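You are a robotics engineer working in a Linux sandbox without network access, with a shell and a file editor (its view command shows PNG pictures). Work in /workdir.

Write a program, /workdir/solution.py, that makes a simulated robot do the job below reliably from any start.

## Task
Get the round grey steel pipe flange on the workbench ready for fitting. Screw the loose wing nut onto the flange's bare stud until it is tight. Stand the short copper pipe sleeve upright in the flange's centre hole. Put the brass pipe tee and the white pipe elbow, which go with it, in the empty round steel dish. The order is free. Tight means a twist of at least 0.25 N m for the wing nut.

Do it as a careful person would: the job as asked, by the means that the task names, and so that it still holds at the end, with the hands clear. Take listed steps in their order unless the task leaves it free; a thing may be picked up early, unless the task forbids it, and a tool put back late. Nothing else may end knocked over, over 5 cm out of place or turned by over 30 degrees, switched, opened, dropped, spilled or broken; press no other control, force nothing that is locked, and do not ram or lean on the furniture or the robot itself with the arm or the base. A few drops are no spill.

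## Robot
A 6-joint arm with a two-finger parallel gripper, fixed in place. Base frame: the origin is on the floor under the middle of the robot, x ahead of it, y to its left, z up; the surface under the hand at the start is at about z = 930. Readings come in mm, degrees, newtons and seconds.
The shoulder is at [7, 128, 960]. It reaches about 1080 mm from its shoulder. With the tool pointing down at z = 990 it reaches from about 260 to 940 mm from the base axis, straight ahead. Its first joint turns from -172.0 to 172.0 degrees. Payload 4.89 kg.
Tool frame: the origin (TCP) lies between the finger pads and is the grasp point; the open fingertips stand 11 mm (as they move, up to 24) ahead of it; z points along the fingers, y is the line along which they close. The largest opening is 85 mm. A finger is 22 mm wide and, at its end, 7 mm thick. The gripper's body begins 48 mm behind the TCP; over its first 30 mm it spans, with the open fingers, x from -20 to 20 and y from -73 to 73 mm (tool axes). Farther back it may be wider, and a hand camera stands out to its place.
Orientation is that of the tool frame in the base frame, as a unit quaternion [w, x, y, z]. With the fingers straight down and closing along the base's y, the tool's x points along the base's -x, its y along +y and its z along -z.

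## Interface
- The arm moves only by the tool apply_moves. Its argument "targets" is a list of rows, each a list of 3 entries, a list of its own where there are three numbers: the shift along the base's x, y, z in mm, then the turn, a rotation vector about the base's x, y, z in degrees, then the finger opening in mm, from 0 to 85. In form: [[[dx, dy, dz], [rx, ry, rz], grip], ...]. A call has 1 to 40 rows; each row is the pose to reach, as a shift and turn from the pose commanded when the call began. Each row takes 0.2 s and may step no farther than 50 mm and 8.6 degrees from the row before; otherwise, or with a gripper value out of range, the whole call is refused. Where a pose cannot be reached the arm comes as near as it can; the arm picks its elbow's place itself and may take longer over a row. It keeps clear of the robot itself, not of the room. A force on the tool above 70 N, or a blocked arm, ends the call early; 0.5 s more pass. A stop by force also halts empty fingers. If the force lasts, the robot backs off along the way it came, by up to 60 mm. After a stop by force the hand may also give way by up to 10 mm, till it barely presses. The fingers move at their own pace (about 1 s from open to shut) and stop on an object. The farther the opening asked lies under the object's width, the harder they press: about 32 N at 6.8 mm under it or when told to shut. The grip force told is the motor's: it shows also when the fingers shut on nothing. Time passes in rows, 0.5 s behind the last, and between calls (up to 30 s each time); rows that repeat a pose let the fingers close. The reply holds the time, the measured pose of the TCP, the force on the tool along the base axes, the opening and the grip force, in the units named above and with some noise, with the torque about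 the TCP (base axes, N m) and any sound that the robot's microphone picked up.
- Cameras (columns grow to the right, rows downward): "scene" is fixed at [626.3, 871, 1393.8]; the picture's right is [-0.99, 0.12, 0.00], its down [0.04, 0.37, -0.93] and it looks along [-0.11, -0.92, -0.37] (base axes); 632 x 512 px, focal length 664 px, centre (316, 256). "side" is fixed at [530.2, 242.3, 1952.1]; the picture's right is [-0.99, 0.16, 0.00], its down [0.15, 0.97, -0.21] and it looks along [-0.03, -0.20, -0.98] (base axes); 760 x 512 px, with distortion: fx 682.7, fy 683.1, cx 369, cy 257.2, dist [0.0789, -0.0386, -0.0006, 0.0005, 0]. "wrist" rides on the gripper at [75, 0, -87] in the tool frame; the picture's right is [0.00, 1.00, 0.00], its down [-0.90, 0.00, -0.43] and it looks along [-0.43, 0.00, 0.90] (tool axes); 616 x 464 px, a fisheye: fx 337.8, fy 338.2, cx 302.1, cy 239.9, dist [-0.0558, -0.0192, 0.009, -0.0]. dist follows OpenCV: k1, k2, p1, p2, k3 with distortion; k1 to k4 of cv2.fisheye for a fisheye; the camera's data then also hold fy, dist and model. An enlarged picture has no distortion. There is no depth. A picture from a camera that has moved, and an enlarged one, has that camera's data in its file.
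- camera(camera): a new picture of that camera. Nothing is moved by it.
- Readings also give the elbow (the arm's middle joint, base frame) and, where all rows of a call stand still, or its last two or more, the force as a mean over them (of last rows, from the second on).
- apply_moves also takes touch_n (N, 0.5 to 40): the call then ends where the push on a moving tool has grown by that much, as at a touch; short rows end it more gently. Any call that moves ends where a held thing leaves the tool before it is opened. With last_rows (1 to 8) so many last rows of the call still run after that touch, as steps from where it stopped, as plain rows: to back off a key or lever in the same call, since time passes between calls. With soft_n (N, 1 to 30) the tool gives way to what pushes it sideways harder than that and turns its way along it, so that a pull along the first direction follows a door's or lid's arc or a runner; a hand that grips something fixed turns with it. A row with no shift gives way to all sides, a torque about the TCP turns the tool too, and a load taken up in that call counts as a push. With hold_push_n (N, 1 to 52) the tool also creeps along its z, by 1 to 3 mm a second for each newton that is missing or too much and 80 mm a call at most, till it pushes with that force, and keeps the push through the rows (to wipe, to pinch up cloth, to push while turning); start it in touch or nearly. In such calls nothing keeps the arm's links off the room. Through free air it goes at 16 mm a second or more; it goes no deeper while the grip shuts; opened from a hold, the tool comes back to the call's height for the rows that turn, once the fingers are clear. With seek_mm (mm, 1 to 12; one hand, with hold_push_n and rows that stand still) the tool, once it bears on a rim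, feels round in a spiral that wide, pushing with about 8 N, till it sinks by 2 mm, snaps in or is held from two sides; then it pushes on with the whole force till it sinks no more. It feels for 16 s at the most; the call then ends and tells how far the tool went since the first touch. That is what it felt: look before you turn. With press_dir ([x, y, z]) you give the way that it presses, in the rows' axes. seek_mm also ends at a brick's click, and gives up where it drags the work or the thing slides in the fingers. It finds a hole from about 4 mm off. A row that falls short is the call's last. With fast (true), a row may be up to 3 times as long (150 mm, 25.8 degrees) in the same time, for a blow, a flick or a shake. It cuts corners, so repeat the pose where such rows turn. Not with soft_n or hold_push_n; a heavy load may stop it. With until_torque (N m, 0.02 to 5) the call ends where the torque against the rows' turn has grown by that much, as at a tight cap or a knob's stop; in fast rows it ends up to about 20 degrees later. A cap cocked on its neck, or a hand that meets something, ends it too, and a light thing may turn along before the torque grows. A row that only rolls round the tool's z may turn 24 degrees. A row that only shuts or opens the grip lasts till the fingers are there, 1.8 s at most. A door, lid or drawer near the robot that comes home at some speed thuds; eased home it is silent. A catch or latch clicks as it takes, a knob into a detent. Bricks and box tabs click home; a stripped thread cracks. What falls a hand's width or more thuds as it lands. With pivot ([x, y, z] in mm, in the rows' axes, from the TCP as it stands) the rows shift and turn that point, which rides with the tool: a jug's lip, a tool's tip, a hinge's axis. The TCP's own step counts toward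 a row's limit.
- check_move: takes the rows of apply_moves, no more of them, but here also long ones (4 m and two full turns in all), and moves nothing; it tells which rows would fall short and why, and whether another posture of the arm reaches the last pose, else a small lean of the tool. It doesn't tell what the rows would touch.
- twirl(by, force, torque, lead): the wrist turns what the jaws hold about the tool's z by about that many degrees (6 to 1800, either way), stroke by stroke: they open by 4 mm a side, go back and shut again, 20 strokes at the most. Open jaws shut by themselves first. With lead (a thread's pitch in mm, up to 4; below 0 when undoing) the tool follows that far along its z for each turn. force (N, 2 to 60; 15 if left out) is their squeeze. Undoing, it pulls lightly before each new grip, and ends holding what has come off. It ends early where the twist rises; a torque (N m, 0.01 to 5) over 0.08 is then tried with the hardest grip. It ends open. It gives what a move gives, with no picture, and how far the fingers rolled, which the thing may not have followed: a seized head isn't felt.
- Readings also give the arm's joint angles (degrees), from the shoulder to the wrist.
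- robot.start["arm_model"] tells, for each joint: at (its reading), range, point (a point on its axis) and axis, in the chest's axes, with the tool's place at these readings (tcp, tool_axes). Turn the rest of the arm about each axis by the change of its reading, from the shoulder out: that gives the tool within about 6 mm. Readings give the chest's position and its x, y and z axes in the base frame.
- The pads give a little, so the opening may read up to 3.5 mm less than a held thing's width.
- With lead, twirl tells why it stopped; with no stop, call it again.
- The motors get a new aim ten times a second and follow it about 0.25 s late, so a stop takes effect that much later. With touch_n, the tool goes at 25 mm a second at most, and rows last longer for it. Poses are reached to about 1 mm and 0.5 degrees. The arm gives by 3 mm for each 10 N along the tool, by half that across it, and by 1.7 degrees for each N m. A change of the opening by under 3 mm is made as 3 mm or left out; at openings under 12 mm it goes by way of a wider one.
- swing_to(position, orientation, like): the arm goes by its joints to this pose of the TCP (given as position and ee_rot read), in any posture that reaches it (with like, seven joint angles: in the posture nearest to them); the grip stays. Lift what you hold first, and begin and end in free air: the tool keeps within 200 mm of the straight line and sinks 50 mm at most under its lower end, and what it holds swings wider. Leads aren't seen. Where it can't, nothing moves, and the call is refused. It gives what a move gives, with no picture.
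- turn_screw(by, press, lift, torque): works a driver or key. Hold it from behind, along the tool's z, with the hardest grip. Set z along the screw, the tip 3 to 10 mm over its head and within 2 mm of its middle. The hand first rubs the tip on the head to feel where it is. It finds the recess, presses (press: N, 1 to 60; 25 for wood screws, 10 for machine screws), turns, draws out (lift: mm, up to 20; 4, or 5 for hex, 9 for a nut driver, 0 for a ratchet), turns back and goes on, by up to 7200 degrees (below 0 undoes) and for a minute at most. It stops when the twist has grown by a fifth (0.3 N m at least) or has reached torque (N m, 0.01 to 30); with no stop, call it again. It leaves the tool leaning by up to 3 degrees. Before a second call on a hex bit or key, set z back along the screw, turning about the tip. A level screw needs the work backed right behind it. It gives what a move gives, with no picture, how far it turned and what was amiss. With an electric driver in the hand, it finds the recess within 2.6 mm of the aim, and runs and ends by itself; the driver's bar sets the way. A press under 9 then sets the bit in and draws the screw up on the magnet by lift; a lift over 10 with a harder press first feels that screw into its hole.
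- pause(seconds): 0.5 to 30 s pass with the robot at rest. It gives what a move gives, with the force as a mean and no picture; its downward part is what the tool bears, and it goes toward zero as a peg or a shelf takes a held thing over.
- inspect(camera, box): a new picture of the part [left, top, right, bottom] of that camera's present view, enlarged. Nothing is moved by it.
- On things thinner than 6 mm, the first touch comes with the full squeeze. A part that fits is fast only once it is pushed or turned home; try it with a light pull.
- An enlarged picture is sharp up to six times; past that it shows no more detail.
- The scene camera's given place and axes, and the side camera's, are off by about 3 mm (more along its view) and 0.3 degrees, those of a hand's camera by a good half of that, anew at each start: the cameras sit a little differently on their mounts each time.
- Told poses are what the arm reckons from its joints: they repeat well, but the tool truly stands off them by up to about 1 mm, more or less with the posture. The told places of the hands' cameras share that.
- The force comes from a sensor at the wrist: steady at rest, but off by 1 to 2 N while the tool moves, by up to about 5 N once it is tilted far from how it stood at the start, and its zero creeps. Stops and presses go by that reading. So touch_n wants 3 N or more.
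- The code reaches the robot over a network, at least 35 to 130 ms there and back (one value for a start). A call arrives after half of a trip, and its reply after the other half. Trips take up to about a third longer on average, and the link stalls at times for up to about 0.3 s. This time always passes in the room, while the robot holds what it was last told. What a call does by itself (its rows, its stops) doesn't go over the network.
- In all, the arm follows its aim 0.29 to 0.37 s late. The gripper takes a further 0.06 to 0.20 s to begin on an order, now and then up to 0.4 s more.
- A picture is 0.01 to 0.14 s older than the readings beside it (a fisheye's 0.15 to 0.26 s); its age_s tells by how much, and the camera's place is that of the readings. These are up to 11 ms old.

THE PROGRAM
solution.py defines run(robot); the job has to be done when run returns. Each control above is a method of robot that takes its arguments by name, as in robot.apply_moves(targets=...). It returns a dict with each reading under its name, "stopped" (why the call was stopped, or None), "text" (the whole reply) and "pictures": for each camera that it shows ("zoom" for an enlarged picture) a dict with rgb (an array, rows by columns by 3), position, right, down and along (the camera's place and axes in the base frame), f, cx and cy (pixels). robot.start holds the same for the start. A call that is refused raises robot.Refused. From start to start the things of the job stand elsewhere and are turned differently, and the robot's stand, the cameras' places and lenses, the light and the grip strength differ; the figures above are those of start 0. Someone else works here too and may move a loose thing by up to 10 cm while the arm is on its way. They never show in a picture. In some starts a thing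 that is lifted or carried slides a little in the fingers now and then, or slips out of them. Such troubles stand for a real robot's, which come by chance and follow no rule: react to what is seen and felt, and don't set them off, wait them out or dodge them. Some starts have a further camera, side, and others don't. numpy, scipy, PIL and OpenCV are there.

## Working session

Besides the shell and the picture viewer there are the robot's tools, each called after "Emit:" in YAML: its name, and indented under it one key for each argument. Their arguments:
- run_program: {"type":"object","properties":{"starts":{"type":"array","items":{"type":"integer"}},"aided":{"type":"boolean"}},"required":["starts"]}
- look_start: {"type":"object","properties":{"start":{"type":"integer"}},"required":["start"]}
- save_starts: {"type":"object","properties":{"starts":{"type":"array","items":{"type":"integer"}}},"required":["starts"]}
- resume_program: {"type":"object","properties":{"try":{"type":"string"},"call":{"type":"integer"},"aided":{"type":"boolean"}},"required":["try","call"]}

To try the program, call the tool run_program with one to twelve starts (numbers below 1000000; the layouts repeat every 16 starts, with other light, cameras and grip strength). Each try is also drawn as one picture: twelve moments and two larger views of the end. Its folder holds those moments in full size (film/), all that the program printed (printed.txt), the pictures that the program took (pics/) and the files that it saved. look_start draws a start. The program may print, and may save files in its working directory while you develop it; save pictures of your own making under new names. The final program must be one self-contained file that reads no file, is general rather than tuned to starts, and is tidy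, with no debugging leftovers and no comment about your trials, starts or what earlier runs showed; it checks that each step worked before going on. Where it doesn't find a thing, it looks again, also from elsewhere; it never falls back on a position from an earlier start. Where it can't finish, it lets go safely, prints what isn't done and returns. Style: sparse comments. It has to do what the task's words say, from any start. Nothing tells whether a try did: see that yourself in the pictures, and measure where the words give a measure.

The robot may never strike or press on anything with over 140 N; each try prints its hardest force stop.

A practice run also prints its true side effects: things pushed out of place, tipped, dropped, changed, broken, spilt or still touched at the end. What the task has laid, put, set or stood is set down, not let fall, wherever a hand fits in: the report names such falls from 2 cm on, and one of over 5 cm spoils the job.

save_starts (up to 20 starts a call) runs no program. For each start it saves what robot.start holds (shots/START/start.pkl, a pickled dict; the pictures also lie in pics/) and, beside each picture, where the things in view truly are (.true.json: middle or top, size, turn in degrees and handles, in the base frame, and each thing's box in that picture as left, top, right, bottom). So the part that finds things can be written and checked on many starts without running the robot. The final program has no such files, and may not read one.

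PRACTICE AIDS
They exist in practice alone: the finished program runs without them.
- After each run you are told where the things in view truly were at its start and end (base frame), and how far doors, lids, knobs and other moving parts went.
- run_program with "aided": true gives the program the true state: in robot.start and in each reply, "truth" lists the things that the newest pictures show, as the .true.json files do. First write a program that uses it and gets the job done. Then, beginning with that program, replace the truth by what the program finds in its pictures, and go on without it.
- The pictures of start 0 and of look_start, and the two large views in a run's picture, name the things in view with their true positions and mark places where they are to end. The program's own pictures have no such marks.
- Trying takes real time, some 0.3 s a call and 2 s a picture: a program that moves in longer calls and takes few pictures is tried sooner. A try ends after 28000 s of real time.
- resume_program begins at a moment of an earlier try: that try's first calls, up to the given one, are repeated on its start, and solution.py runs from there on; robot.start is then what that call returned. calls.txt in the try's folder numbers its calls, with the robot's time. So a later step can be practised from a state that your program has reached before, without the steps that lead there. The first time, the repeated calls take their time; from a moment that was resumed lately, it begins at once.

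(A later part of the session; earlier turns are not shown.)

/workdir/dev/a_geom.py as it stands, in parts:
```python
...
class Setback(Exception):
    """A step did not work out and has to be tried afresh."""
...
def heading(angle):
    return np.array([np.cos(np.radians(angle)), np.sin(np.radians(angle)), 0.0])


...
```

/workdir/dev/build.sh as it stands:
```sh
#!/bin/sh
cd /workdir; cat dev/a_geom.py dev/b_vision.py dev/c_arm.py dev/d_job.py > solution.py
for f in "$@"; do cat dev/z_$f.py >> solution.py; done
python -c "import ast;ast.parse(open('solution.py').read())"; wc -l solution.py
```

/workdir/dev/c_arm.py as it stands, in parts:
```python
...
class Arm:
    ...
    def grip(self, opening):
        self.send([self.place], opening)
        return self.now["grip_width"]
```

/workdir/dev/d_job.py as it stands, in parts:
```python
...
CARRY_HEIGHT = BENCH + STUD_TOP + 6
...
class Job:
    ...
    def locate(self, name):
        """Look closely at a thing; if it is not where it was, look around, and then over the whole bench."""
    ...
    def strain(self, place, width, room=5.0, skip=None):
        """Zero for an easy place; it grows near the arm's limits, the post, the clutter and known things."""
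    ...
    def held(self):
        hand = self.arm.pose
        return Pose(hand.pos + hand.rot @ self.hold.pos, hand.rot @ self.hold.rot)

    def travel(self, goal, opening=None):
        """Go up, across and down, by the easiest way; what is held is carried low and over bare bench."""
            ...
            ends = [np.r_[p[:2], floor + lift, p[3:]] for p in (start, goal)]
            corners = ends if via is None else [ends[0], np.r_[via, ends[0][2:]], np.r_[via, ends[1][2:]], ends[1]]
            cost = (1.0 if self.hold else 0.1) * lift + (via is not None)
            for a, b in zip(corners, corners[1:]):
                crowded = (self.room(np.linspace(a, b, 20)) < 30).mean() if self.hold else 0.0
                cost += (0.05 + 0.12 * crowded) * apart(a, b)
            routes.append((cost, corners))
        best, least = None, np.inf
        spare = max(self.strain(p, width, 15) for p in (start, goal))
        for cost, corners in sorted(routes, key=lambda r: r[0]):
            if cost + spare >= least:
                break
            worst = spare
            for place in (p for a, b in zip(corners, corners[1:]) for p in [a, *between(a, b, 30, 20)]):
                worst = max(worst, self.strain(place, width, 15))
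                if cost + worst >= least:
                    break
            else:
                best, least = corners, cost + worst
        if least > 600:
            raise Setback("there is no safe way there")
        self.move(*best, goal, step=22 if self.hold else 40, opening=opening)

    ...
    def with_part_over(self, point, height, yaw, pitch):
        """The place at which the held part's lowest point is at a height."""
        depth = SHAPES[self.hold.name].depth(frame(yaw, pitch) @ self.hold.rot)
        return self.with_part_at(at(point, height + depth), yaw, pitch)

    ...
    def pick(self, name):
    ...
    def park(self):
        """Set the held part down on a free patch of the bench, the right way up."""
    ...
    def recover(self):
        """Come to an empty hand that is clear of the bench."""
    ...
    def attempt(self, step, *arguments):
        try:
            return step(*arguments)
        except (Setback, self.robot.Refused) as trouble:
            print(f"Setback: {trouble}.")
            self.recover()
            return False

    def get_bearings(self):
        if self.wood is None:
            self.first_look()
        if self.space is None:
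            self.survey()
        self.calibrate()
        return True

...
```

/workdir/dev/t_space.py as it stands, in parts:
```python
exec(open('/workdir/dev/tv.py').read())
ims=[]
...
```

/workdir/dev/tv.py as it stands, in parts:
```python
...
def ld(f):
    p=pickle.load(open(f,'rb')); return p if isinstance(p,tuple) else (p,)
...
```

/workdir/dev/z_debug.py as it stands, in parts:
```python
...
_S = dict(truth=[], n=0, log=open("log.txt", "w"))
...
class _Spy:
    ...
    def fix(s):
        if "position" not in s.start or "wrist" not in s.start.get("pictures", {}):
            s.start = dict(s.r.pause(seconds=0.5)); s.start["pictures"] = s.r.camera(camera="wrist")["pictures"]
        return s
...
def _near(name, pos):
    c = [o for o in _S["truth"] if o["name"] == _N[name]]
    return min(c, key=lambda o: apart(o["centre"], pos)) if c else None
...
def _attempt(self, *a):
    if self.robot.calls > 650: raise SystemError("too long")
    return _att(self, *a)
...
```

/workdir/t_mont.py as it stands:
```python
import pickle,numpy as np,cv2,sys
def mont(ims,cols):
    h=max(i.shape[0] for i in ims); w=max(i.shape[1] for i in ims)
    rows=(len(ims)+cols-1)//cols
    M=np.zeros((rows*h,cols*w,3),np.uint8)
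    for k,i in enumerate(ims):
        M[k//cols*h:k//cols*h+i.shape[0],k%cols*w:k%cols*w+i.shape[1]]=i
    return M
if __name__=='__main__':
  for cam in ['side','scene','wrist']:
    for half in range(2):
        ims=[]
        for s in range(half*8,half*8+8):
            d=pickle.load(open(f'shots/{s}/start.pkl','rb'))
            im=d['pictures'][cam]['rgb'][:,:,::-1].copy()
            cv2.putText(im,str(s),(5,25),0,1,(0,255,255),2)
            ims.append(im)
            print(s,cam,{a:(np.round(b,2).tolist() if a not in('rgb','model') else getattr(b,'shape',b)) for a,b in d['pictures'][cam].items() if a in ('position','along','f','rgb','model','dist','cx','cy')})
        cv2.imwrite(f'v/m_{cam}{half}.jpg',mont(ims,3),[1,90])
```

Emit:
run_program:
  starts: [5,6]
  aided: true

```text
start 5: the program ran to its end; ended at 325 s after 191 calls; force stops 0; side effects: none; picture: runs/019_start5/film.png
truly, at the start (base frame, mm): steel flange middle [704.0, 234.0, 950.0], turned -64.0 degrees; copper coupling middle [372.0, 217.0, 940.0], turned 72.0 degrees; plastic elbow middle [377.0, 123.0, 940.0], turned -94.0 degrees; parts dish middle [860.0, 20.0, 946.0], turned 180.0 degrees; brass tee middle [535.0, 555.0, 938.0], turned -161.0 degrees; wing nut middle [540.0, 250.0, 940.0], turned 180.0 degrees; drafting lamp post middle [387.0, -220.0, 1198.0], turned to 0.0 degrees (shut -60.0, open 60.0); drafting lamp switch middle [375.0, -172.0, 960.0], turned to -0.0 degrees (shut 0.0, open 50.0)
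truly, at the end (base frame, mm): steel flange middle [704.0, 234.0, 950.0], turned -64.0 degrees; copper coupling middle [422.0, 444.0, 938.0], turned -164.0 degrees; plastic elbow middle [377.0, 123.0, 940.0], turned -94.0 degrees; parts dish middle [860.0, 20.0, 946.0], turned 180.0 degrees; brass tee middle [535.0, 555.0, 938.0], turned -161.0 degrees; wing nut middle [573.0, 83.0, 940.0], turned -173.0 degrees; water pump pliers middle [699.0, -51.0, 938.0], turned -120.0 degrees; wing nut middle [720.0, 201.0, 955.0], turned -64.0 degrees; bulb tester switch middle [789.0, 280.0, 958.0], turned to -0.0 degrees (shut 0.0, open 50.0); bulb tester middle [860.0, 280.0, 986.0], turned -90.0 degrees; light bulb middle [960.0, 80.0, 989.0], turned 180.0 degrees; bulb stand middle [960.0, 80.0, 952.0], turned 180.0 degrees; lid middle [900.0, -160.0, 1064.0], turned -100.0 degrees; bulb tester cord middle [970.0, 206.0, 1012.0]; glass jar middle [900.0, -160.0, 999.0], turned -100.0 degrees; drafting lamp switch middle [375.0, -172.0, 960.0], turned to -0.0 degrees (shut 0.0, open 50.0)
truly, parts that move: drafting lamp post turns from -60 (shut) to 60 (open) degrees: 0 at the start, 0 to 0 on the way, 0 at the end; drafting lamp switch turns from 0 (shut) to 50 (open) degrees: -0 at the start, -0 to -0 on the way, -0 at the end; bulb tester switch turns from 0 (shut) to 50 (open) degrees: -0 at the start, -0 to -0 on the way, -0 at the end; right wood screw slides from 0 (shut) to 20 (open) mm: 0 at the start, 0 to 0 on the way, 0 at the end; middle wood screw slides from 0 (shut) to 20 (open) mm: 0 at the start, 0 to 0 on the way, 0 at the end; left wood screw slides from 0 (shut) to 20 (open) mm: 0 at the start, 0 to 0 on the way, 0 at the end; cordless screwdriver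 bit turns from 0 (shut) to 360 (open) degrees: -0 at the start, -0 to -0 on the way, -0 at the end; right nail slides from 0 (shut) to 26 (open) mm: 0 at the start, 0 to 0 on the way, 0 at the end
sleeve SETBACK there is no safe way there p 26
nut dropped (array([528., 392., 940.]), 0, -164.0) found up 1.0 p 29
sleeve dropped (array([468., 228., 938.]), 90, -27.0) found up 0.0 p 35
nut dropped (array([572.,  32., 940.]), 0, 178.0) found up 1.0 p 38
sleeve dropped (array([537., 380., 938.]), 90, -45.0) found up 0.0 p 46
nut dropped (array([553., 220., 940.]), 0, -179.0) found up 1.0 p 49
sleeve dropped (array([422., 444., 938.]), 90, -164.0) found up 0.0 p 57
nut dropped (array([573.,  83., 940.]), 0, -173.0) found up 1.0 p 60

start 6: the program ran to its end; ended at 372 s after 227 calls; force stops 0; side effects: none; picture: runs/019_start6/film.png
truly, at the start (base frame, mm): steel flange middle [690.0, 159.0, 950.0], turned 70.0 degrees; copper coupling middle [437.0, 99.0, 940.0], turned -66.0 degrees; plastic elbow middle [423.0, -22.0, 940.0], turned 127.0 degrees; parts dish middle [860.0, 20.0, 946.0], turned -180.0 degrees; brass tee middle [494.0, 190.0, 938.0], turned -141.0 degrees; drafting lamp post middle [387.0, -220.0, 1198.0], turned to 0.0 degrees (shut -60.0, open 60.0); wing nut middle [540.0, 250.0, 940.0], turned -180.0 degrees; wing nut middle [703.0, 193.0, 955.0], turned 70.0 degrees; drafting lamp switch middle [375.0, -171.0, 960.0], turned to -0.0 degrees (shut 0.0, open 50.0); water pump pliers middle [699.0, -51.0, 938.0], turned -120.0 degrees
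truly, at the end (base frame, mm): steel flange middle [690.0, 159.0, 950.0], turned 70.0 degrees; copper coupling middle [603.0, 273.0, 938.0], turned -125.0 degrees; plastic elbow middle [423.0, -22.0, 940.0], turned 127.0 degrees; parts dish middle [860.0, 20.0, 946.0], turned -180.0 degrees; brass tee middle [494.0, 190.0, 938.0], turned -141.0 degrees; wing nut middle [519.0, 60.0, 940.0], turned 159.0 degrees; water pump pliers middle [699.0, -51.0, 938.0], turned -120.0 degrees; wing nut middle [703.0, 193.0, 955.0], turned 70.0 degrees; bulb tester switch middle [788.0, 280.0, 958.0], turned to -0.0 degrees (shut 0.0, open 50.0); drafting lamp switch middle [375.0, -171.0, 960.0], turned to -0.0 degrees (shut 0.0, open 50.0); bulb tester middle [860.0, 280.0, 986.0], turned -90.0 degrees; drafting lamp post middle [387.0, -220.0, 1198.0], turned to 0.0 degrees (shut -60.0, open 60.0); light bulb middle [960.0, 80.0, 989.0], turned 180.0 degrees; lid middle [900.0, -160.0, 1064.0], turned -100.0 degrees; glass jar middle [900.0, -160.0, 999.0], turned -100.0 degrees; bulb stand middle [960.0, 80.0, 952.0], turned -180.0 degrees
truly, parts that move: drafting lamp post turns from -60 (shut) to 60 (open) degrees: 0 at the start, 0 to 0 on the way, 0 at the end; drafting lamp switch turns from 0 (shut) to 50 (open) degrees: -0 at the start, -0 to -0 on the way, -0 at the end; bulb tester switch turns from 0 (shut) to 50 (open) degrees: -0 at the start, -0 to -0 on the way, -0 at the end; right wood screw slides from 0 (shut) to 20 (open) mm: 0 at the start, 0 to 0 on the way, 0 at the end; middle wood screw slides from 0 (shut) to 20 (open) mm: 0 at the start, 0 to 0 on the way, 0 at the end; left wood screw slides from 0 (shut) to 20 (open) mm: 0 at the start, 0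 to 0 on the way, 0 at the end; cordless screwdriver bit turns from 0 (shut) to 360 (open) degrees: -0 at the start, -0 to -0 on the way, -0 at the end; right nail slides from 0 (shut) to 26 (open) mm: 0 at the start, 0 to 0 on the way, 0 at the end
sleeve dropped (array([512., 428., 938.]), 90, -107.0) found up 0.0 p 35
nut dropped (array([581.,  25., 940.]), 0, 151.0) found up 1.0 p 38
sleeve dropped (array([600., 307., 938.]), 90, -121.0) found up 0.0 p 46
nut dropped (array([549., 416., 940.]), 0, -169.0) found up 1.0 p 49
sleeve dropped (array([616.,  22., 938.]), 90, -154.0) found up 0.0 p 57
nut dropped (array([499., 400., 938.]), 90, -127.0) found up 0.0 p 60
sleeve dropped (array([603., 273., 938.]), 90, -125.0) found up 0.0 p 68
nut dropped (array([519.,  60., 940.]), 0, 159.0) found up 1.0 p 73
```

```bash
cd /workdir; sed -n '/lens/,+8p' runs/019_start5/log.txt | cut -c1-150;  sed -n '/lens/,$p' runs/019_start6/log.txt | cut -c1-150 | tail -52
```

```text
  lens [ 1.  -1.5  0.2] post [ 384.2 -220.7  960. ]
  id p025 sleeve OK [371.8 216.8 940.5] yaw 7 up 1.0 s 0.75 c 0.63 err [-0.2 -0.2] tilt 0
#43 t67 pick sleeve
  grasp (array([371.8, 216.8, 966.2,   7.3,   0. ]), 16.0, 0) 0.2s
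  id p026 sleeve OK [372.4 216.7 940.5] yaw 0 up 1.0 s 0.72 c 0.95 err [ 0.4 -0.3] tilt 0
#49 t77 park
   #52 t82 touc=4 [431.6 224.4 966.5] F [ 0.5 -0.3  0.5] Tz 0.00 w 15.6 R 7: touch yaw -0 
#52 t82 let_go
  id p027 nut OK [540.1 249.8 930. ] yaw 180 up 1.0 s 0.76 c 1.00 err [ 0.1 -0.2] tilt 0
  id p045 sleeve OK [600.6 306.8 937.8] yaw 59 up 0.0 s 0.58 c 0.66 err [ 0.6 -0.2] tilt 90
  id p046 sleeve OK [600.9 306.8 937.8] yaw 59 up 0.0 s 0.58 c 0.63 err [ 0.9 -0.2] tilt 90
  id p047 nut OK [581.2  24.7 930. ] yaw 151 up 1.0 s 0.70 c 0.93 err [ 0.2 -0.3] tilt 0
#109 t163 pick nut
  grasp (array([581.2,  24.7, 956.7, -29.4,   0. ]), 16.0, 0) 0.0s
  id p048 nut OK [581.6  24.3 930. ] yaw 151 up 1.0 s 0.66 c 0.68 err [ 0.6 -0.7] tilt 0
  id p049 nut OK [549.5 415.7 930. ] yaw 11 up 1.0 s 0.76 c 0.90 err [ 0.5 -0.3] tilt 0
  id p050 sleeve OK [600.7 306.8 937.8] yaw 59 up 0.0 s 0.58 c 0.68 err [ 0.7 -0.2] tilt 90
#122 t188 pick sleeve
  grasp (array([578.8, 320.1, 952.6, 148.7, -60. ]), 16.0, 30) 0.0s
  id p051 sleeve OK [600.6 307.2 937.8] yaw 59 up 0.0 s 0.71 c 0.95 err [0.6 0.2] tilt 90
#128 t202 park
   #131 t208 touc=4 [612.9 288.8 965.8] F [ 1.  -0.6  0.6] Tz -0.01 w 16.0 R 6: touch yaw 150 
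#131 t208 let_go
  id p052 sleeve OK [600.5 296.  940.5] yaw 6 up 1.0 s 0.71 c 0.61 err [ 0.5 -0. ] tilt 0
#135 t217 pick sleeve
  grasp (array([600.5, 296. , 966.2,   6.3,   0. ]), 16.0, 0) 0.2s
  id p053 sleeve OK [600.8 295.9 940.5] yaw -3 up 1.0 s 0.72 c 0.94 err [ 0.8 -0.1] tilt 0
  id p054 sleeve no [610.1  82.4 937.8] yaw 95 up 0.0 s 0.13 c 0.00
  id p056 sleeve OK [617.1  21.7 937.8] yaw 26 up 0.0 s 0.55 c 0.83 err [ 1.1 -0.3] tilt 90
  id p057 sleeve OK [616.9  21.6 937.8] yaw 26 up 0.0 s 0.54 c 0.80 err [ 0.9 -0.4] tilt 90
  id p058 nut OK [549.5 415.9 930. ] yaw 11 up 1.0 s 0.76 c 0.92 err [ 0.5 -0.1] tilt 0
#152 t246 pick nut
  grasp (array([549.5, 415.9, 956.7,  11.1,   0. ]), 16.0, 0) 0.0s
  id p059 nut OK [549.8 415.9 930. ] yaw 11 up 1.0 s 0.68 c 0.73 err [ 0.8 -0.1] tilt 0
  id p060 nut OK [490.8 406.4 938.7] yaw 52 up 0.0 s 0.60 c 0.76 err [-8.2  6.4] tilt 90
  id p061 sleeve OK [616.9  21.8 937.8] yaw 26 up 0.0 s 0.54 c 0.80 err [ 0.9 -0.2] tilt 90
#165 t271 pick sleeve
  grasp (array([605.6,  44.8, 952.6, 116.2, -60. ]), 16.0, 30) 0.0s
  id p062 sleeve OK [616.7  22.6 937.8] yaw 26 up 0.0 s 0.67 c 0.87 err [0.7 0.6] tilt 90
#171 t283 park
   #174 t290 touc=4 [582.6  68.  965.7] F [ 0.6 -0.1  1. ] Tz 0.00 w 16.0 R 6: touch yaw 120 
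#174 t290 let_go
  id p063 sleeve OK [575.8  79.5 940.5] yaw 4 up 1.0 s 0.73 c 0.66 err [ 0.8 -1.5] tilt 180
#178 t298 pick sleeve
  grasp (array([575.8,  79.5, 966.2,   3.9,   0. ]), 16.0, 0) 0.2s
  id p064 sleeve OK [576.3  79.9 940.5] yaw 1 up 1.0 s 0.70 c 0.93 err [ 1.3 -1.1] tilt 180
  id p065 sleeve no [559.3 314.6 937.8] yaw 87 up 0.0 s 0.20 c 0.00
  id p067 sleeve OK [604.  272.4 937.8] yaw 54 up 0.0 s 0.59 c 0.89 err [ 1.  -0.6] tilt 90
  id p068 sleeve OK [603.8 272.6 937.8] yaw 54 up 0.0 s 0.58 c 0.65 err [ 0.8 -0.4] tilt 90
  id p069 nut OK [490.8 406.5 938.7] yaw 52 up 0.0 s 0.65 c 0.72 err [-8.2  6.5] tilt 90
#195 t324 pick nut
  grasp (array([517. , 386.3, 951.8, -37.7, -60. ]), 40.0, 30) 0.0s
  id p070 nut OK [491.1 405.7 938.7] yaw 52 up 0.0 s 0.60 c 0.45 err [-7.9  5.7] tilt 90
#201 t335 park
   #204 t342 touc=4 [496.4 426.9 964.7] F [-1.7 -0.3  0.8] Tz 0.16 w 40.0 R 6: touch yaw -60 
#204 t342 let_go
  id p071 nut OK [503.5 414.4 930. ] yaw 30 up 1.0 s 0.74 c 0.86 err [ 0.5 -0.6] tilt 0
#208 t348 pick nut
  grasp (array([503.5, 414.4, 956.7,  30.1,   0. ]), 16.0, 0) 0.0s
  id p072 nut OK [504.  414.6 930. ] yaw 30 up 1.0 s 0.67 c 0.67 err [ 1.  -0.4] tilt 0
  id p073 nut OK [519.5  59.1 930. ] yaw 158 up 1.0 s 0.71 c 0.89 err [ 0.5 -0.9] tilt 0
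```

```bash
cd /workdir; python - <<'E'
s=open('dev/d_job.py').read()
s=s.replace('''        spare = max(self.strain(p, width, 15) for p in (start, goal))
''','''        present = self.strain(start, width, 15)
        spare = max(present, self.strain(goal, width, 15))
''')
s=s.replace('''        if least > 600:
            raise Setback("there is no safe way there")''','''        if least > present + 600:
            raise Setback("there is no safe way there")''')
open('dev/d_job.py','w').write(s)
E
cat > dev/z_test.py <<'E'


def run(robot):
    job = Job(_Spy(robot).fix()); arm = job.arm
    job.get_bearings()
    rng = np.random.default_rng(int(job.things["flange"].pos[0]))
    def tr(name):
        o = _near(name, job.things[name].pos); return o and ((np.array(o["centre"]) - job.things["flange"].pos) @ job.things["flange"].rot, o["tilt"])
    dead = set()
    for name in ["sleeve", "nut", "tee", "elbow"] * 4:
        if name in dead: continue
        for k in range(3):
            try:
                job.locate("flange"); job.locate(name); (job.fetch_upright if name in ("nut", "sleeve") else job.pick)(name)
                break
            except Setback as e:
                print(name, "SETBACK", e, "p", _S["n"]); job.recover()
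        else:
            dead.add(name); continue
        p = job.things["flange"].pos + rng.uniform(25, 70) * heading(rng.uniform(0, 360))
        try: job.travel(job.with_part_over(p, CARRY_HEIGHT, rng.uniform(-60, 60), rng.uniform(0, 15) * rng.choice([-1, 1])))
        except Setback as e:
            job.recover(); continue
        job.things[name], job.hold = job.held(), None
        arm.grip(45); robot.pause(seconds=2); job.recover()
        ok = job.attempt(job.look_at, name); n = _S["n"]
        print(name, "dropped", tr(name), "found" if ok else "LOST", ok and "up %.1f s %.2f" % (ok.rot[2, 2], ok.score), "p", n)
        for k in range(2):
            try:
                job.locate(name); job.pick(name); job.park(); break
            except Setback as e:
                print(name, "SETBACK", e, "p", _S["n"]); job.recover()
        else:
            dead.add(name)
E
sed -i 's/self.robot.calls > 650/self.robot.calls > 850/' dev/z_debug.py; dev/build.sh debug test
```

```text
1171 solution.py
```

Emit:
run_program:
  starts: [5,6]
  aided: true

```text
start 5: the program ran to its end; ended at 811 s after 489 calls; force stops 0; side effects: wing nut tipped; picture: runs/020_start5/film.png
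truly, at the start (base frame, mm): steel flange middle [704.0, 234.0, 950.0], turned -64.0 degrees; copper coupling middle [372.0, 217.0, 940.0], turned 72.0 degrees; plastic elbow middle [377.0, 123.0, 940.0], turned -94.0 degrees; parts dish middle [860.0, 20.0, 946.0], turned 180.0 degrees; brass tee middle [535.0, 555.0, 938.0], turned -161.0 degrees; wing nut middle [540.0, 250.0, 940.0], turned 180.0 degrees; drafting lamp post middle [387.0, -220.0, 1198.0], turned to 0.0 degrees (shut -60.0, open 60.0); drafting lamp switch middle [375.0, -172.0, 960.0], turned to -0.0 degrees (shut 0.0, open 50.0)
truly, at the end (base frame, mm): steel flange middle [709.0, 235.0, 950.0], turned -62.0 degrees; copper coupling middle [647.0, 103.0, 940.0], turned 151.0 degrees; plastic elbow middle [825.0, 174.0, 938.0], turned -172.0 degrees; parts dish middle [860.0, 20.0, 946.0], turned 180.0 degrees; brass tee middle [626.0, 338.0, 938.0], turned 0.0 degrees; wing nut middle [764.0, 322.0, 937.0], turned 160.0 degrees; wing nut middle [725.0, 203.0, 955.0], turned -62.0 degrees; cross-head screwdriver middle [680.0, 460.0, 942.0], turned -85.0 degrees; bulb tester switch middle [789.0, 280.0, 958.0], turned to -0.0 degrees (shut 0.0, open 50.0); bulb tester middle [860.0, 280.0, 986.0], turned -90.0 degrees; right wood screw middle [770.0, 660.0, 975.0], slid to 0.0 (shut 0.0, open 20.0); water pump pliers middle [699.0, -51.0, 938.0], turned -120.0 degrees; bulb tester cord middle [970.0, 206.0, 1012.0]; cordless screwdriver bit middle [941.0, 540.0, 964.0], turned to -0.0 degrees (shut 0.0, open 360.0); middle wood screw middle [770.0, 720.0, 975.0], slid to 0.0 (shut 0.0, open 20.0); screw board middle [770.0, 720.0, 949.0], turned -90.0 degrees
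truly, parts that move: drafting lamp post turns from -60 (shut) to 60 (open) degrees: 0 at the start, 0 to 0 on the way, 0 at the end; drafting lamp switch turns from 0 (shut) to 50 (open) degrees: -0 at the start, -0 to -0 on the way, -0 at the end; bulb tester switch turns from 0 (shut) to 50 (open) degrees: -0 at the start, -0 to -0 on the way, -0 at the end; right wood screw slides from 0 (shut) to 20 (open) mm: 0 at the start, 0 to 0 on the way, 0 at the end; middle wood screw slides from 0 (shut) to 20 (open) mm: 0 at the start, 0 to 0 on the way, 0 at the end; left wood screw slides from 0 (shut) to 20 (open) mm: 0 at the start, 0 to 0 on the way, 0 at the end; cordless screwdriver bit turns from 0 (shut) to 360 (open) degrees: -0 at the start, -0 to -0 on the way, -0 at the end; right nail slides from 0 (shut) to 26 (open) mm: 0 at the start, 0 to 0 on the way, 0 at the end
sleeve dropped (array([-2.2, 44.6, 24. ]), 0) found up 1.0 s 0.73 p 27
nut dropped (array([-53.2,  93. ,   7. ]), 123) LOST None p 33
nut SETBACK the nut was not found p 86
nut SETBACK the nut was not found p 139
tee dropped (array([-59.9, -97.5,   8. ]), 180) LOST None p 143
elbow dropped (array([106.9,  82.3,   8. ]), 180) LOST None p 152
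elbow SETBACK there is no safe way there p 168
elbow SETBACK there is no safe way there p 168
sleeve dropped (array([21.2, 39.6, 24. ]), 0) found up 1.0 s 0.74 p 172
tee dropped (array([-107.1,  -14.2,    8. ]), 0) LOST None p 178
sleeve dropped (array([ 70.6, -88.1,   8. ]), 90) LOST None p 187
tee dropped (array([90. , 30.3,  8. ]), 180) LOST None p 196
sleeve dropped (array([-15.9, -10.1,  22. ]), 90) LOST None p 205
sleeve SETBACK the sleeve was not gripped properly p 210
tee dropped (array([-20.6,  29.1,  22. ]), 180) found up 1.0 s 0.73 p 216

start 6: the program ran to its end; ended at 839 s after 571 calls; force stops 0; side effects: wing nut tipped; picture: runs/020_start6/film.png
truly, at the start (base frame, mm): steel flange middle [690.0, 159.0, 950.0], turned 70.0 degrees; copper coupling middle [437.0, 99.0, 940.0], turned -66.0 degrees; plastic elbow middle [423.0, -22.0, 940.0], turned 127.0 degrees; parts dish middle [860.0, 20.0, 946.0], turned -180.0 degrees; brass tee middle [494.0, 190.0, 938.0], turned -141.0 degrees; drafting lamp post middle [387.0, -220.0, 1198.0], turned to 0.0 degrees (shut -60.0, open 60.0); wing nut middle [540.0, 250.0, 940.0], turned -180.0 degrees; wing nut middle [703.0, 193.0, 955.0], turned 70.0 degrees; drafting lamp switch middle [375.0, -171.0, 960.0], turned to -0.0 degrees (shut 0.0, open 50.0); water pump pliers middle [699.0, -51.0, 938.0], turned -120.0 degrees
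truly, at the end (base frame, mm): steel flange middle [690.0, 159.0, 950.0], turned 70.0 degrees; copper coupling middle [756.0, 136.0, 938.0], turned -72.0 degrees; plastic elbow middle [693.0, 296.0, 938.0], turned 165.0 degrees; parts dish middle [860.0, 20.0, 946.0], turned -180.0 degrees; brass tee middle [687.0, 162.0, 952.0], turned 135.0 degrees; bulb tester switch middle [788.0, 280.0, 958.0], turned to -0.0 degrees (shut 0.0, open 50.0); wing nut middle [703.0, 193.0, 955.0], turned 70.0 degrees; bulb tester middle [860.0, 280.0, 986.0], turned -90.0 degrees; wing nut middle [758.0, 112.0, 937.0], turned -162.0 degrees; cross-head screwdriver middle [680.0, 460.0, 942.0], turned -85.0 degrees; bulb tester cord middle [969.0, 206.0, 1012.0]; water pump pliers middle [699.0, -51.0, 938.0], turned -120.0 degrees; light bulb middle [960.0, 80.0, 989.0], turned 180.0 degrees; bulb stand middle [960.0, 80.0, 952.0], turned -180.0 degrees; bulb tester plug middle [1001.0, 200.0, 1168.0], turned -90.0 degrees; cordless screwdriver bit middle [941.0, 540.0, 964.0], turned to -0.0 degrees (shut 0.0, open 360.0)
truly, parts that move: drafting lamp post turns from -60 (shut) to 60 (open) degrees: 0 at the start, 0 to 0 on the way, 0 at the end; drafting lamp switch turns from 0 (shut) to 50 (open) degrees: -0 at the start, -0 to -0 on the way, -0 at the end; bulb tester switch turns from 0 (shut) to 50 (open) degrees: -0 at the start, -0 to -0 on the way, -0 at the end; right wood screw slides from 0 (shut) to 20 (open) mm: 0 at the start, 0 to 0 on the way, 0 at the end; middle wood screw slides from 0 (shut) to 20 (open) mm: 0 at the start, 0 to 0 on the way, 0 at the end; left wood screw slides from 0 (shut) to 20 (open) mm: 0 at the start, 0 to 0 on the way, 0 at the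 end; cordless screwdriver bit turns from 0 (shut) to 360 (open) degrees: -0 at the start, -0 to -0 on the way, -0 at the end; right nail slides from 0 (shut) to 26 (open) mm: 0 at the start, 0 to 0 on the way, 0 at the end
sleeve dropped (array([25.7, 88.4,  8. ]), 90) LOST None p 29
nut dropped (array([-15.7, -67. ,   7. ]), 123) LOST None p 38
nut SETBACK the nut was not found p 91
nut SETBACK the nut was not found p 144
tee dropped (array([-36. ,  26.8,  22. ]), 0) found up 1.0 s 0.70 p 148
elbow dropped (array([ -0.8, -52.8,  24. ]), 0) found up 1.0 s 0.50 p 154
sleeve dropped (array([ 14.2, -47.7,  24. ]), 180) found up 1.0 s 0.67 p 160
tee dropped (array([-32.3, -19. ,  22. ]), 0) found up 1.0 s 0.68 p 166
elbow dropped (array([-33. , -43.4,  24. ]), 0) found up 1.0 s 0.52 p 172
sleeve dropped (array([  1.9, -69.1,   8. ]), 90) LOST None p 178
sleeve SETBACK the sleeve has moved p 207
sleeve SETBACK the sleeve has moved p 209
tee dropped (array([ 17.7, -27.9,  22. ]), 0) found up 1.0 s 0.68 p 213
elbow dropped (array([-0.8, 99.7, 10. ]), 0) LOST None p 219
tee dropped (array([ 2.3,  4.8, 22. ]), 104) LOST None p 229
tee SETBACK the tee has moved p 241
tee SETBACK the tee has moved p 244
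elbow dropped (array([86.5, 29.7,  8. ]), 180) LOST None p 248
```

```bash
cd /workdir; cat dev/tv.py; grep -n "p03[3-9]" runs/020_start5/log.txt | cut -c1-140;  grep -n "p0\(3[89]\|4[0-4]\)" runs/020_start6/log.txt | cut -c1-140; sed -n '/p178/,/p209/p' runs/020_start6/log.txt | cut -c1-140;  sed -n '/p152/,/p169/p' runs/020_start5/log.txt | cut -c1-140
```

```text
import sys,pickle,time,json,glob
sys.path.insert(0,'/workdir')
from t_mont import mont
for f in sorted(glob.glob('/workdir/dev/[a-z]_*.py')):
    if '/z_' not in f and '/t_' not in f: exec(compile(open(f).read(),f,'exec'))
np.set_printoptions(precision=2,suppress=True,linewidth=150)
NAMES=dict(flange="steel flange",dish="parts dish",nut="wing nut",sleeve="copper coupling",tee="brass tee",elbow="plastic elbow")
def ld(f):
    p=pickle.load(open(f,'rb')); return p if isinstance(p,tuple) else (p,)
def overlay(pic,shape,pose,size=380,text=''):
    half=shape.radius+12
    v=facing(pic,pose.pos+8*UP,half,half*2/size); im=np.clip(v['rgb'],0,255).astype(np.uint8)[:size,:size,::-1].copy()
    uv,_=draw(v,shape.outline((pic['position']-pose.pos)@pose.rot),pose.pos,pose.rot)
    for u,w in uv: cv2.circle(im,(int(round(u)),int(round(w))),1,(0,255,0),-1)
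    cv2.putText(im,text,(3,14),0,.5,(0,255,255),1); return im
def woodof(p):
    g=np.stack(np.meshgrid(np.arange(420,800,8.),np.arange(-200,700,8.),[930.]),-1).reshape(-1,3)
    uv=project(p,g); ok=(uv[:,0]>40)&(uv[:,0]<576)&(uv[:,1]>5)&(uv[:,1]<280); uv=uv[ok].astype(int)
    return np.median(tone(p['rgb'])[uv[:,1],uv[:,0]],0)
28:  id p033 nut no [755.5 274.6 953.7] yaw -52 up 0.0 s 0.29 c 0.49
29:  id p034 nut no [755.6 274.4 953.7] yaw -52 up 0.0 s 0.29 c 0.49
30:  id p036 nut no [618.  346.7 930. ] yaw 174 up 1.0 s 0.22 c 0.03
31:  id p037 nut no [760.4 311.2 938.7] yaw 160 up 0.0 s 0.31 c 0.67
32:  id p038 nut no [760.4 311.1 938.7] yaw 160 up 0.0 s 0.31 c 0.68
32:  id p038 nut no [705.4 135.5 953.7] yaw -142 up 0.0 s 0.23 c 0.84
33:  id p039 nut no [701.5 133.4 953.7] yaw -151 up 0.0 s 0.25 c 0.84
34:  id p041 nut no [753.5 118.5 938.7] yaw -114 up 0.0 s 0.21 c 0.43
35:  id p042 nut no [703.2 192.2 945. ] yaw 70 up 1.0 s 0.52 c 0.72
36:  id p043 nut no [817.6 286.8 938.7] yaw -127 up 0.0 s 0.20 c 0.43
  id p178 sleeve no [757.2 127.7 937.8] yaw 14 up 0.0 s 0.42 c 0.24
  id p179 sleeve no [757.1 127.7 937.8] yaw 15 up 0.0 s 0.43 c 0.27
  id p181 sleeve no [757.2 127.7 937.8] yaw 15 up 0.0 s 0.43 c 0.27
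  id p182 sleeve no [771.1  42.7 940.5] yaw -22 up 1.0 s 0.29 c 0.20
  id p183 sleeve no [741.4  54.1 937.8] yaw 65 up 0.0 s 0.26 c 0.21
  id p185 sleeve no [749.6 114.  937.8] yaw -0 up 0.0 s 0.36 c 0.03
  id p186 sleeve no [768.1  37.2 940.5] yaw -27 up 1.0 s 0.29 c 0.23
  id p187 sleeve no [731.8  58.3 940.5] yaw -25 up 1.0 s 0.24 c 0.20
  id p189 sleeve no [759.1 117.6 952.8] yaw 17 up 0.0 s 0.42 c 0.27
  id p190 sleeve no [760.3  39.4 937.8] yaw 68 up 0.0 s 0.24 c 0.06
  id p191 sleeve no [657.3 -96.4 937.8] yaw 79 up 0.0 s 0.41 c 0.00
  id p193 sleeve no [758.5 134.  937.8] yaw 107 up 0.0 s 0.36 c 0.61
  id p194 sleeve no [732.4  63.4 940.5] yaw -46 up 1.0 s 0.24 c 0.25
  id p195 sleeve no [769.1  42.7 940.5] yaw -33 up 1.0 s 0.28 c 0.23
  id p197 sleeve no [757.5 135.  937.8] yaw 108 up 0.0 s 0.43 c 0.65
  id p198 sleeve no [772.2  45.  940.5] yaw 0 up 1.0 s 0.31 c 0.25
  id p199 sleeve no [736.1  66.8 940.5] yaw -36 up 1.0 s 0.27 c 0.21
  id p201 sleeve no [755.  113.9 937.8] yaw -2 up 0.0 s 0.32 c 0.03
  id p202 sleeve no [766.   36.5 940.5] yaw -27 up 1.0 s 0.23 c 0.14
  id p203 sleeve no [766.1  36.4 940.5] yaw -27 up 1.0 s 0.22 c 0.19
  id p205 sleeve OK [758.2 134.6 937.8] yaw 107 up 0.0 s 0.55 c 0.74 err [ 2.2 -1.4] tilt 90
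  id p206 sleeve OK [757.2 135.  937.8] yaw 108 up 0.0 s 0.53 c 0.63 err [ 1.2 -1. ] tilt 90
#414 t588 pick sleeve
  grasp (array([746.5, 131.6, 957.2,  17.5,  30. ]), 16.0, -60) 0.0s
  id p207 sleeve no [757.8 135.1 937.8] yaw 108 up 0.0 s 0.33 c 0.69
  !! pick the sleeve has moved
  id p208 sleeve OK [757.2 135.1 937.8] yaw 108 up 0.0 s 0.52 c 0.61 err [ 1.2 -0.9] tilt 90
#419 t596 pick sleeve
  grasp (array([746.5, 131.7, 957.2,  17.7,  30. ]), 16.0, -60) 0.0s
  id p209 sleeve no [757.6 135.2 937.8] yaw 108 up 0.0 s 0.33 c 0.69
  id p152 elbow no [777.9 210.3 940.1] yaw 171 up 1.0 s 0.16 c 0.00
  id p153 elbow no [779.4 215.3 955.1] yaw 176 up 1.0 s 0.17 c 0.00
  id p155 elbow no [822.6 222.1 940.1] yaw -2 up 1.0 s 0.14 c 0.80
  id p156 elbow no [947.1 264.1 940.1] yaw -83 up 1.0 s 0.13 c 0.13
  id p157 elbow no [956.8 326.6 940.1] yaw -25 up 1.0 s 0.18 c 0.72
  id p159 elbow no [914.3 -39.1 940.1] yaw -177 up 1.0 s 0.14 c 0.31
  id p160 elbow no [806.8 221.5 940.1] yaw 158 up 1.0 s 0.15 c 0.61
  id p161 elbow no [940.7 371.3 940.1] yaw 174 up 1.0 s 0.16 c 0.43
  id p163 elbow no [821.2 222.8 940.1] yaw -7 up 1.0 s 0.16 c 0.83
  id p164 elbow no [834.2 219.9 940.1] yaw 73 up 1.0 s 0.13 c 0.92
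  id p165 elbow no [827.6 335.1 940.1] yaw 113 up 1.0 s 0.18 c 0.92
  id p167 elbow no [900.9  -9.3 940.1] yaw -107 up 1.0 s 0.16 c 0.63
  id p168 elbow OK [825.1 173.6 940.1] yaw 9 up 1.0 s 0.60 c 0.52 err [ 0.1 -0.4] tilt 180
  id p169 flange OK [704.1 233.4 930. ] yaw -64 up 1.0 s 0.74 c 0.98 err [ 0.1 -0.6] tilt 0
```

```bash
cd /workdir; cat > /tmp/v.py <<'E'
exec(open('/workdir/dev/tv.py').read())
ims=[]
for r,n in [('020_start5',37),('020_start5',38),('020_start6',41),('020_start6',178),('020_start6',207),('020_start6',229),('020_start6',241),('020_start5',210),('020_start5',168)]:
    p=ld(f'runs/{r}/p{n:03d}.pkl')[0]
    im=cv2.resize(p['rgb'][...,::-1],(400,400)).copy(); cv2.putText(im,f'{r} {n}',(3,14),0,.5,(0,255,255),1); ims.append(im)
cv2.imwrite('v/a.jpg',np.vstack([np.hstack(ims[i:i+3]) for i in (0,3,6)]))
E
python /tmp/v.py
```

```text
(no output)
```

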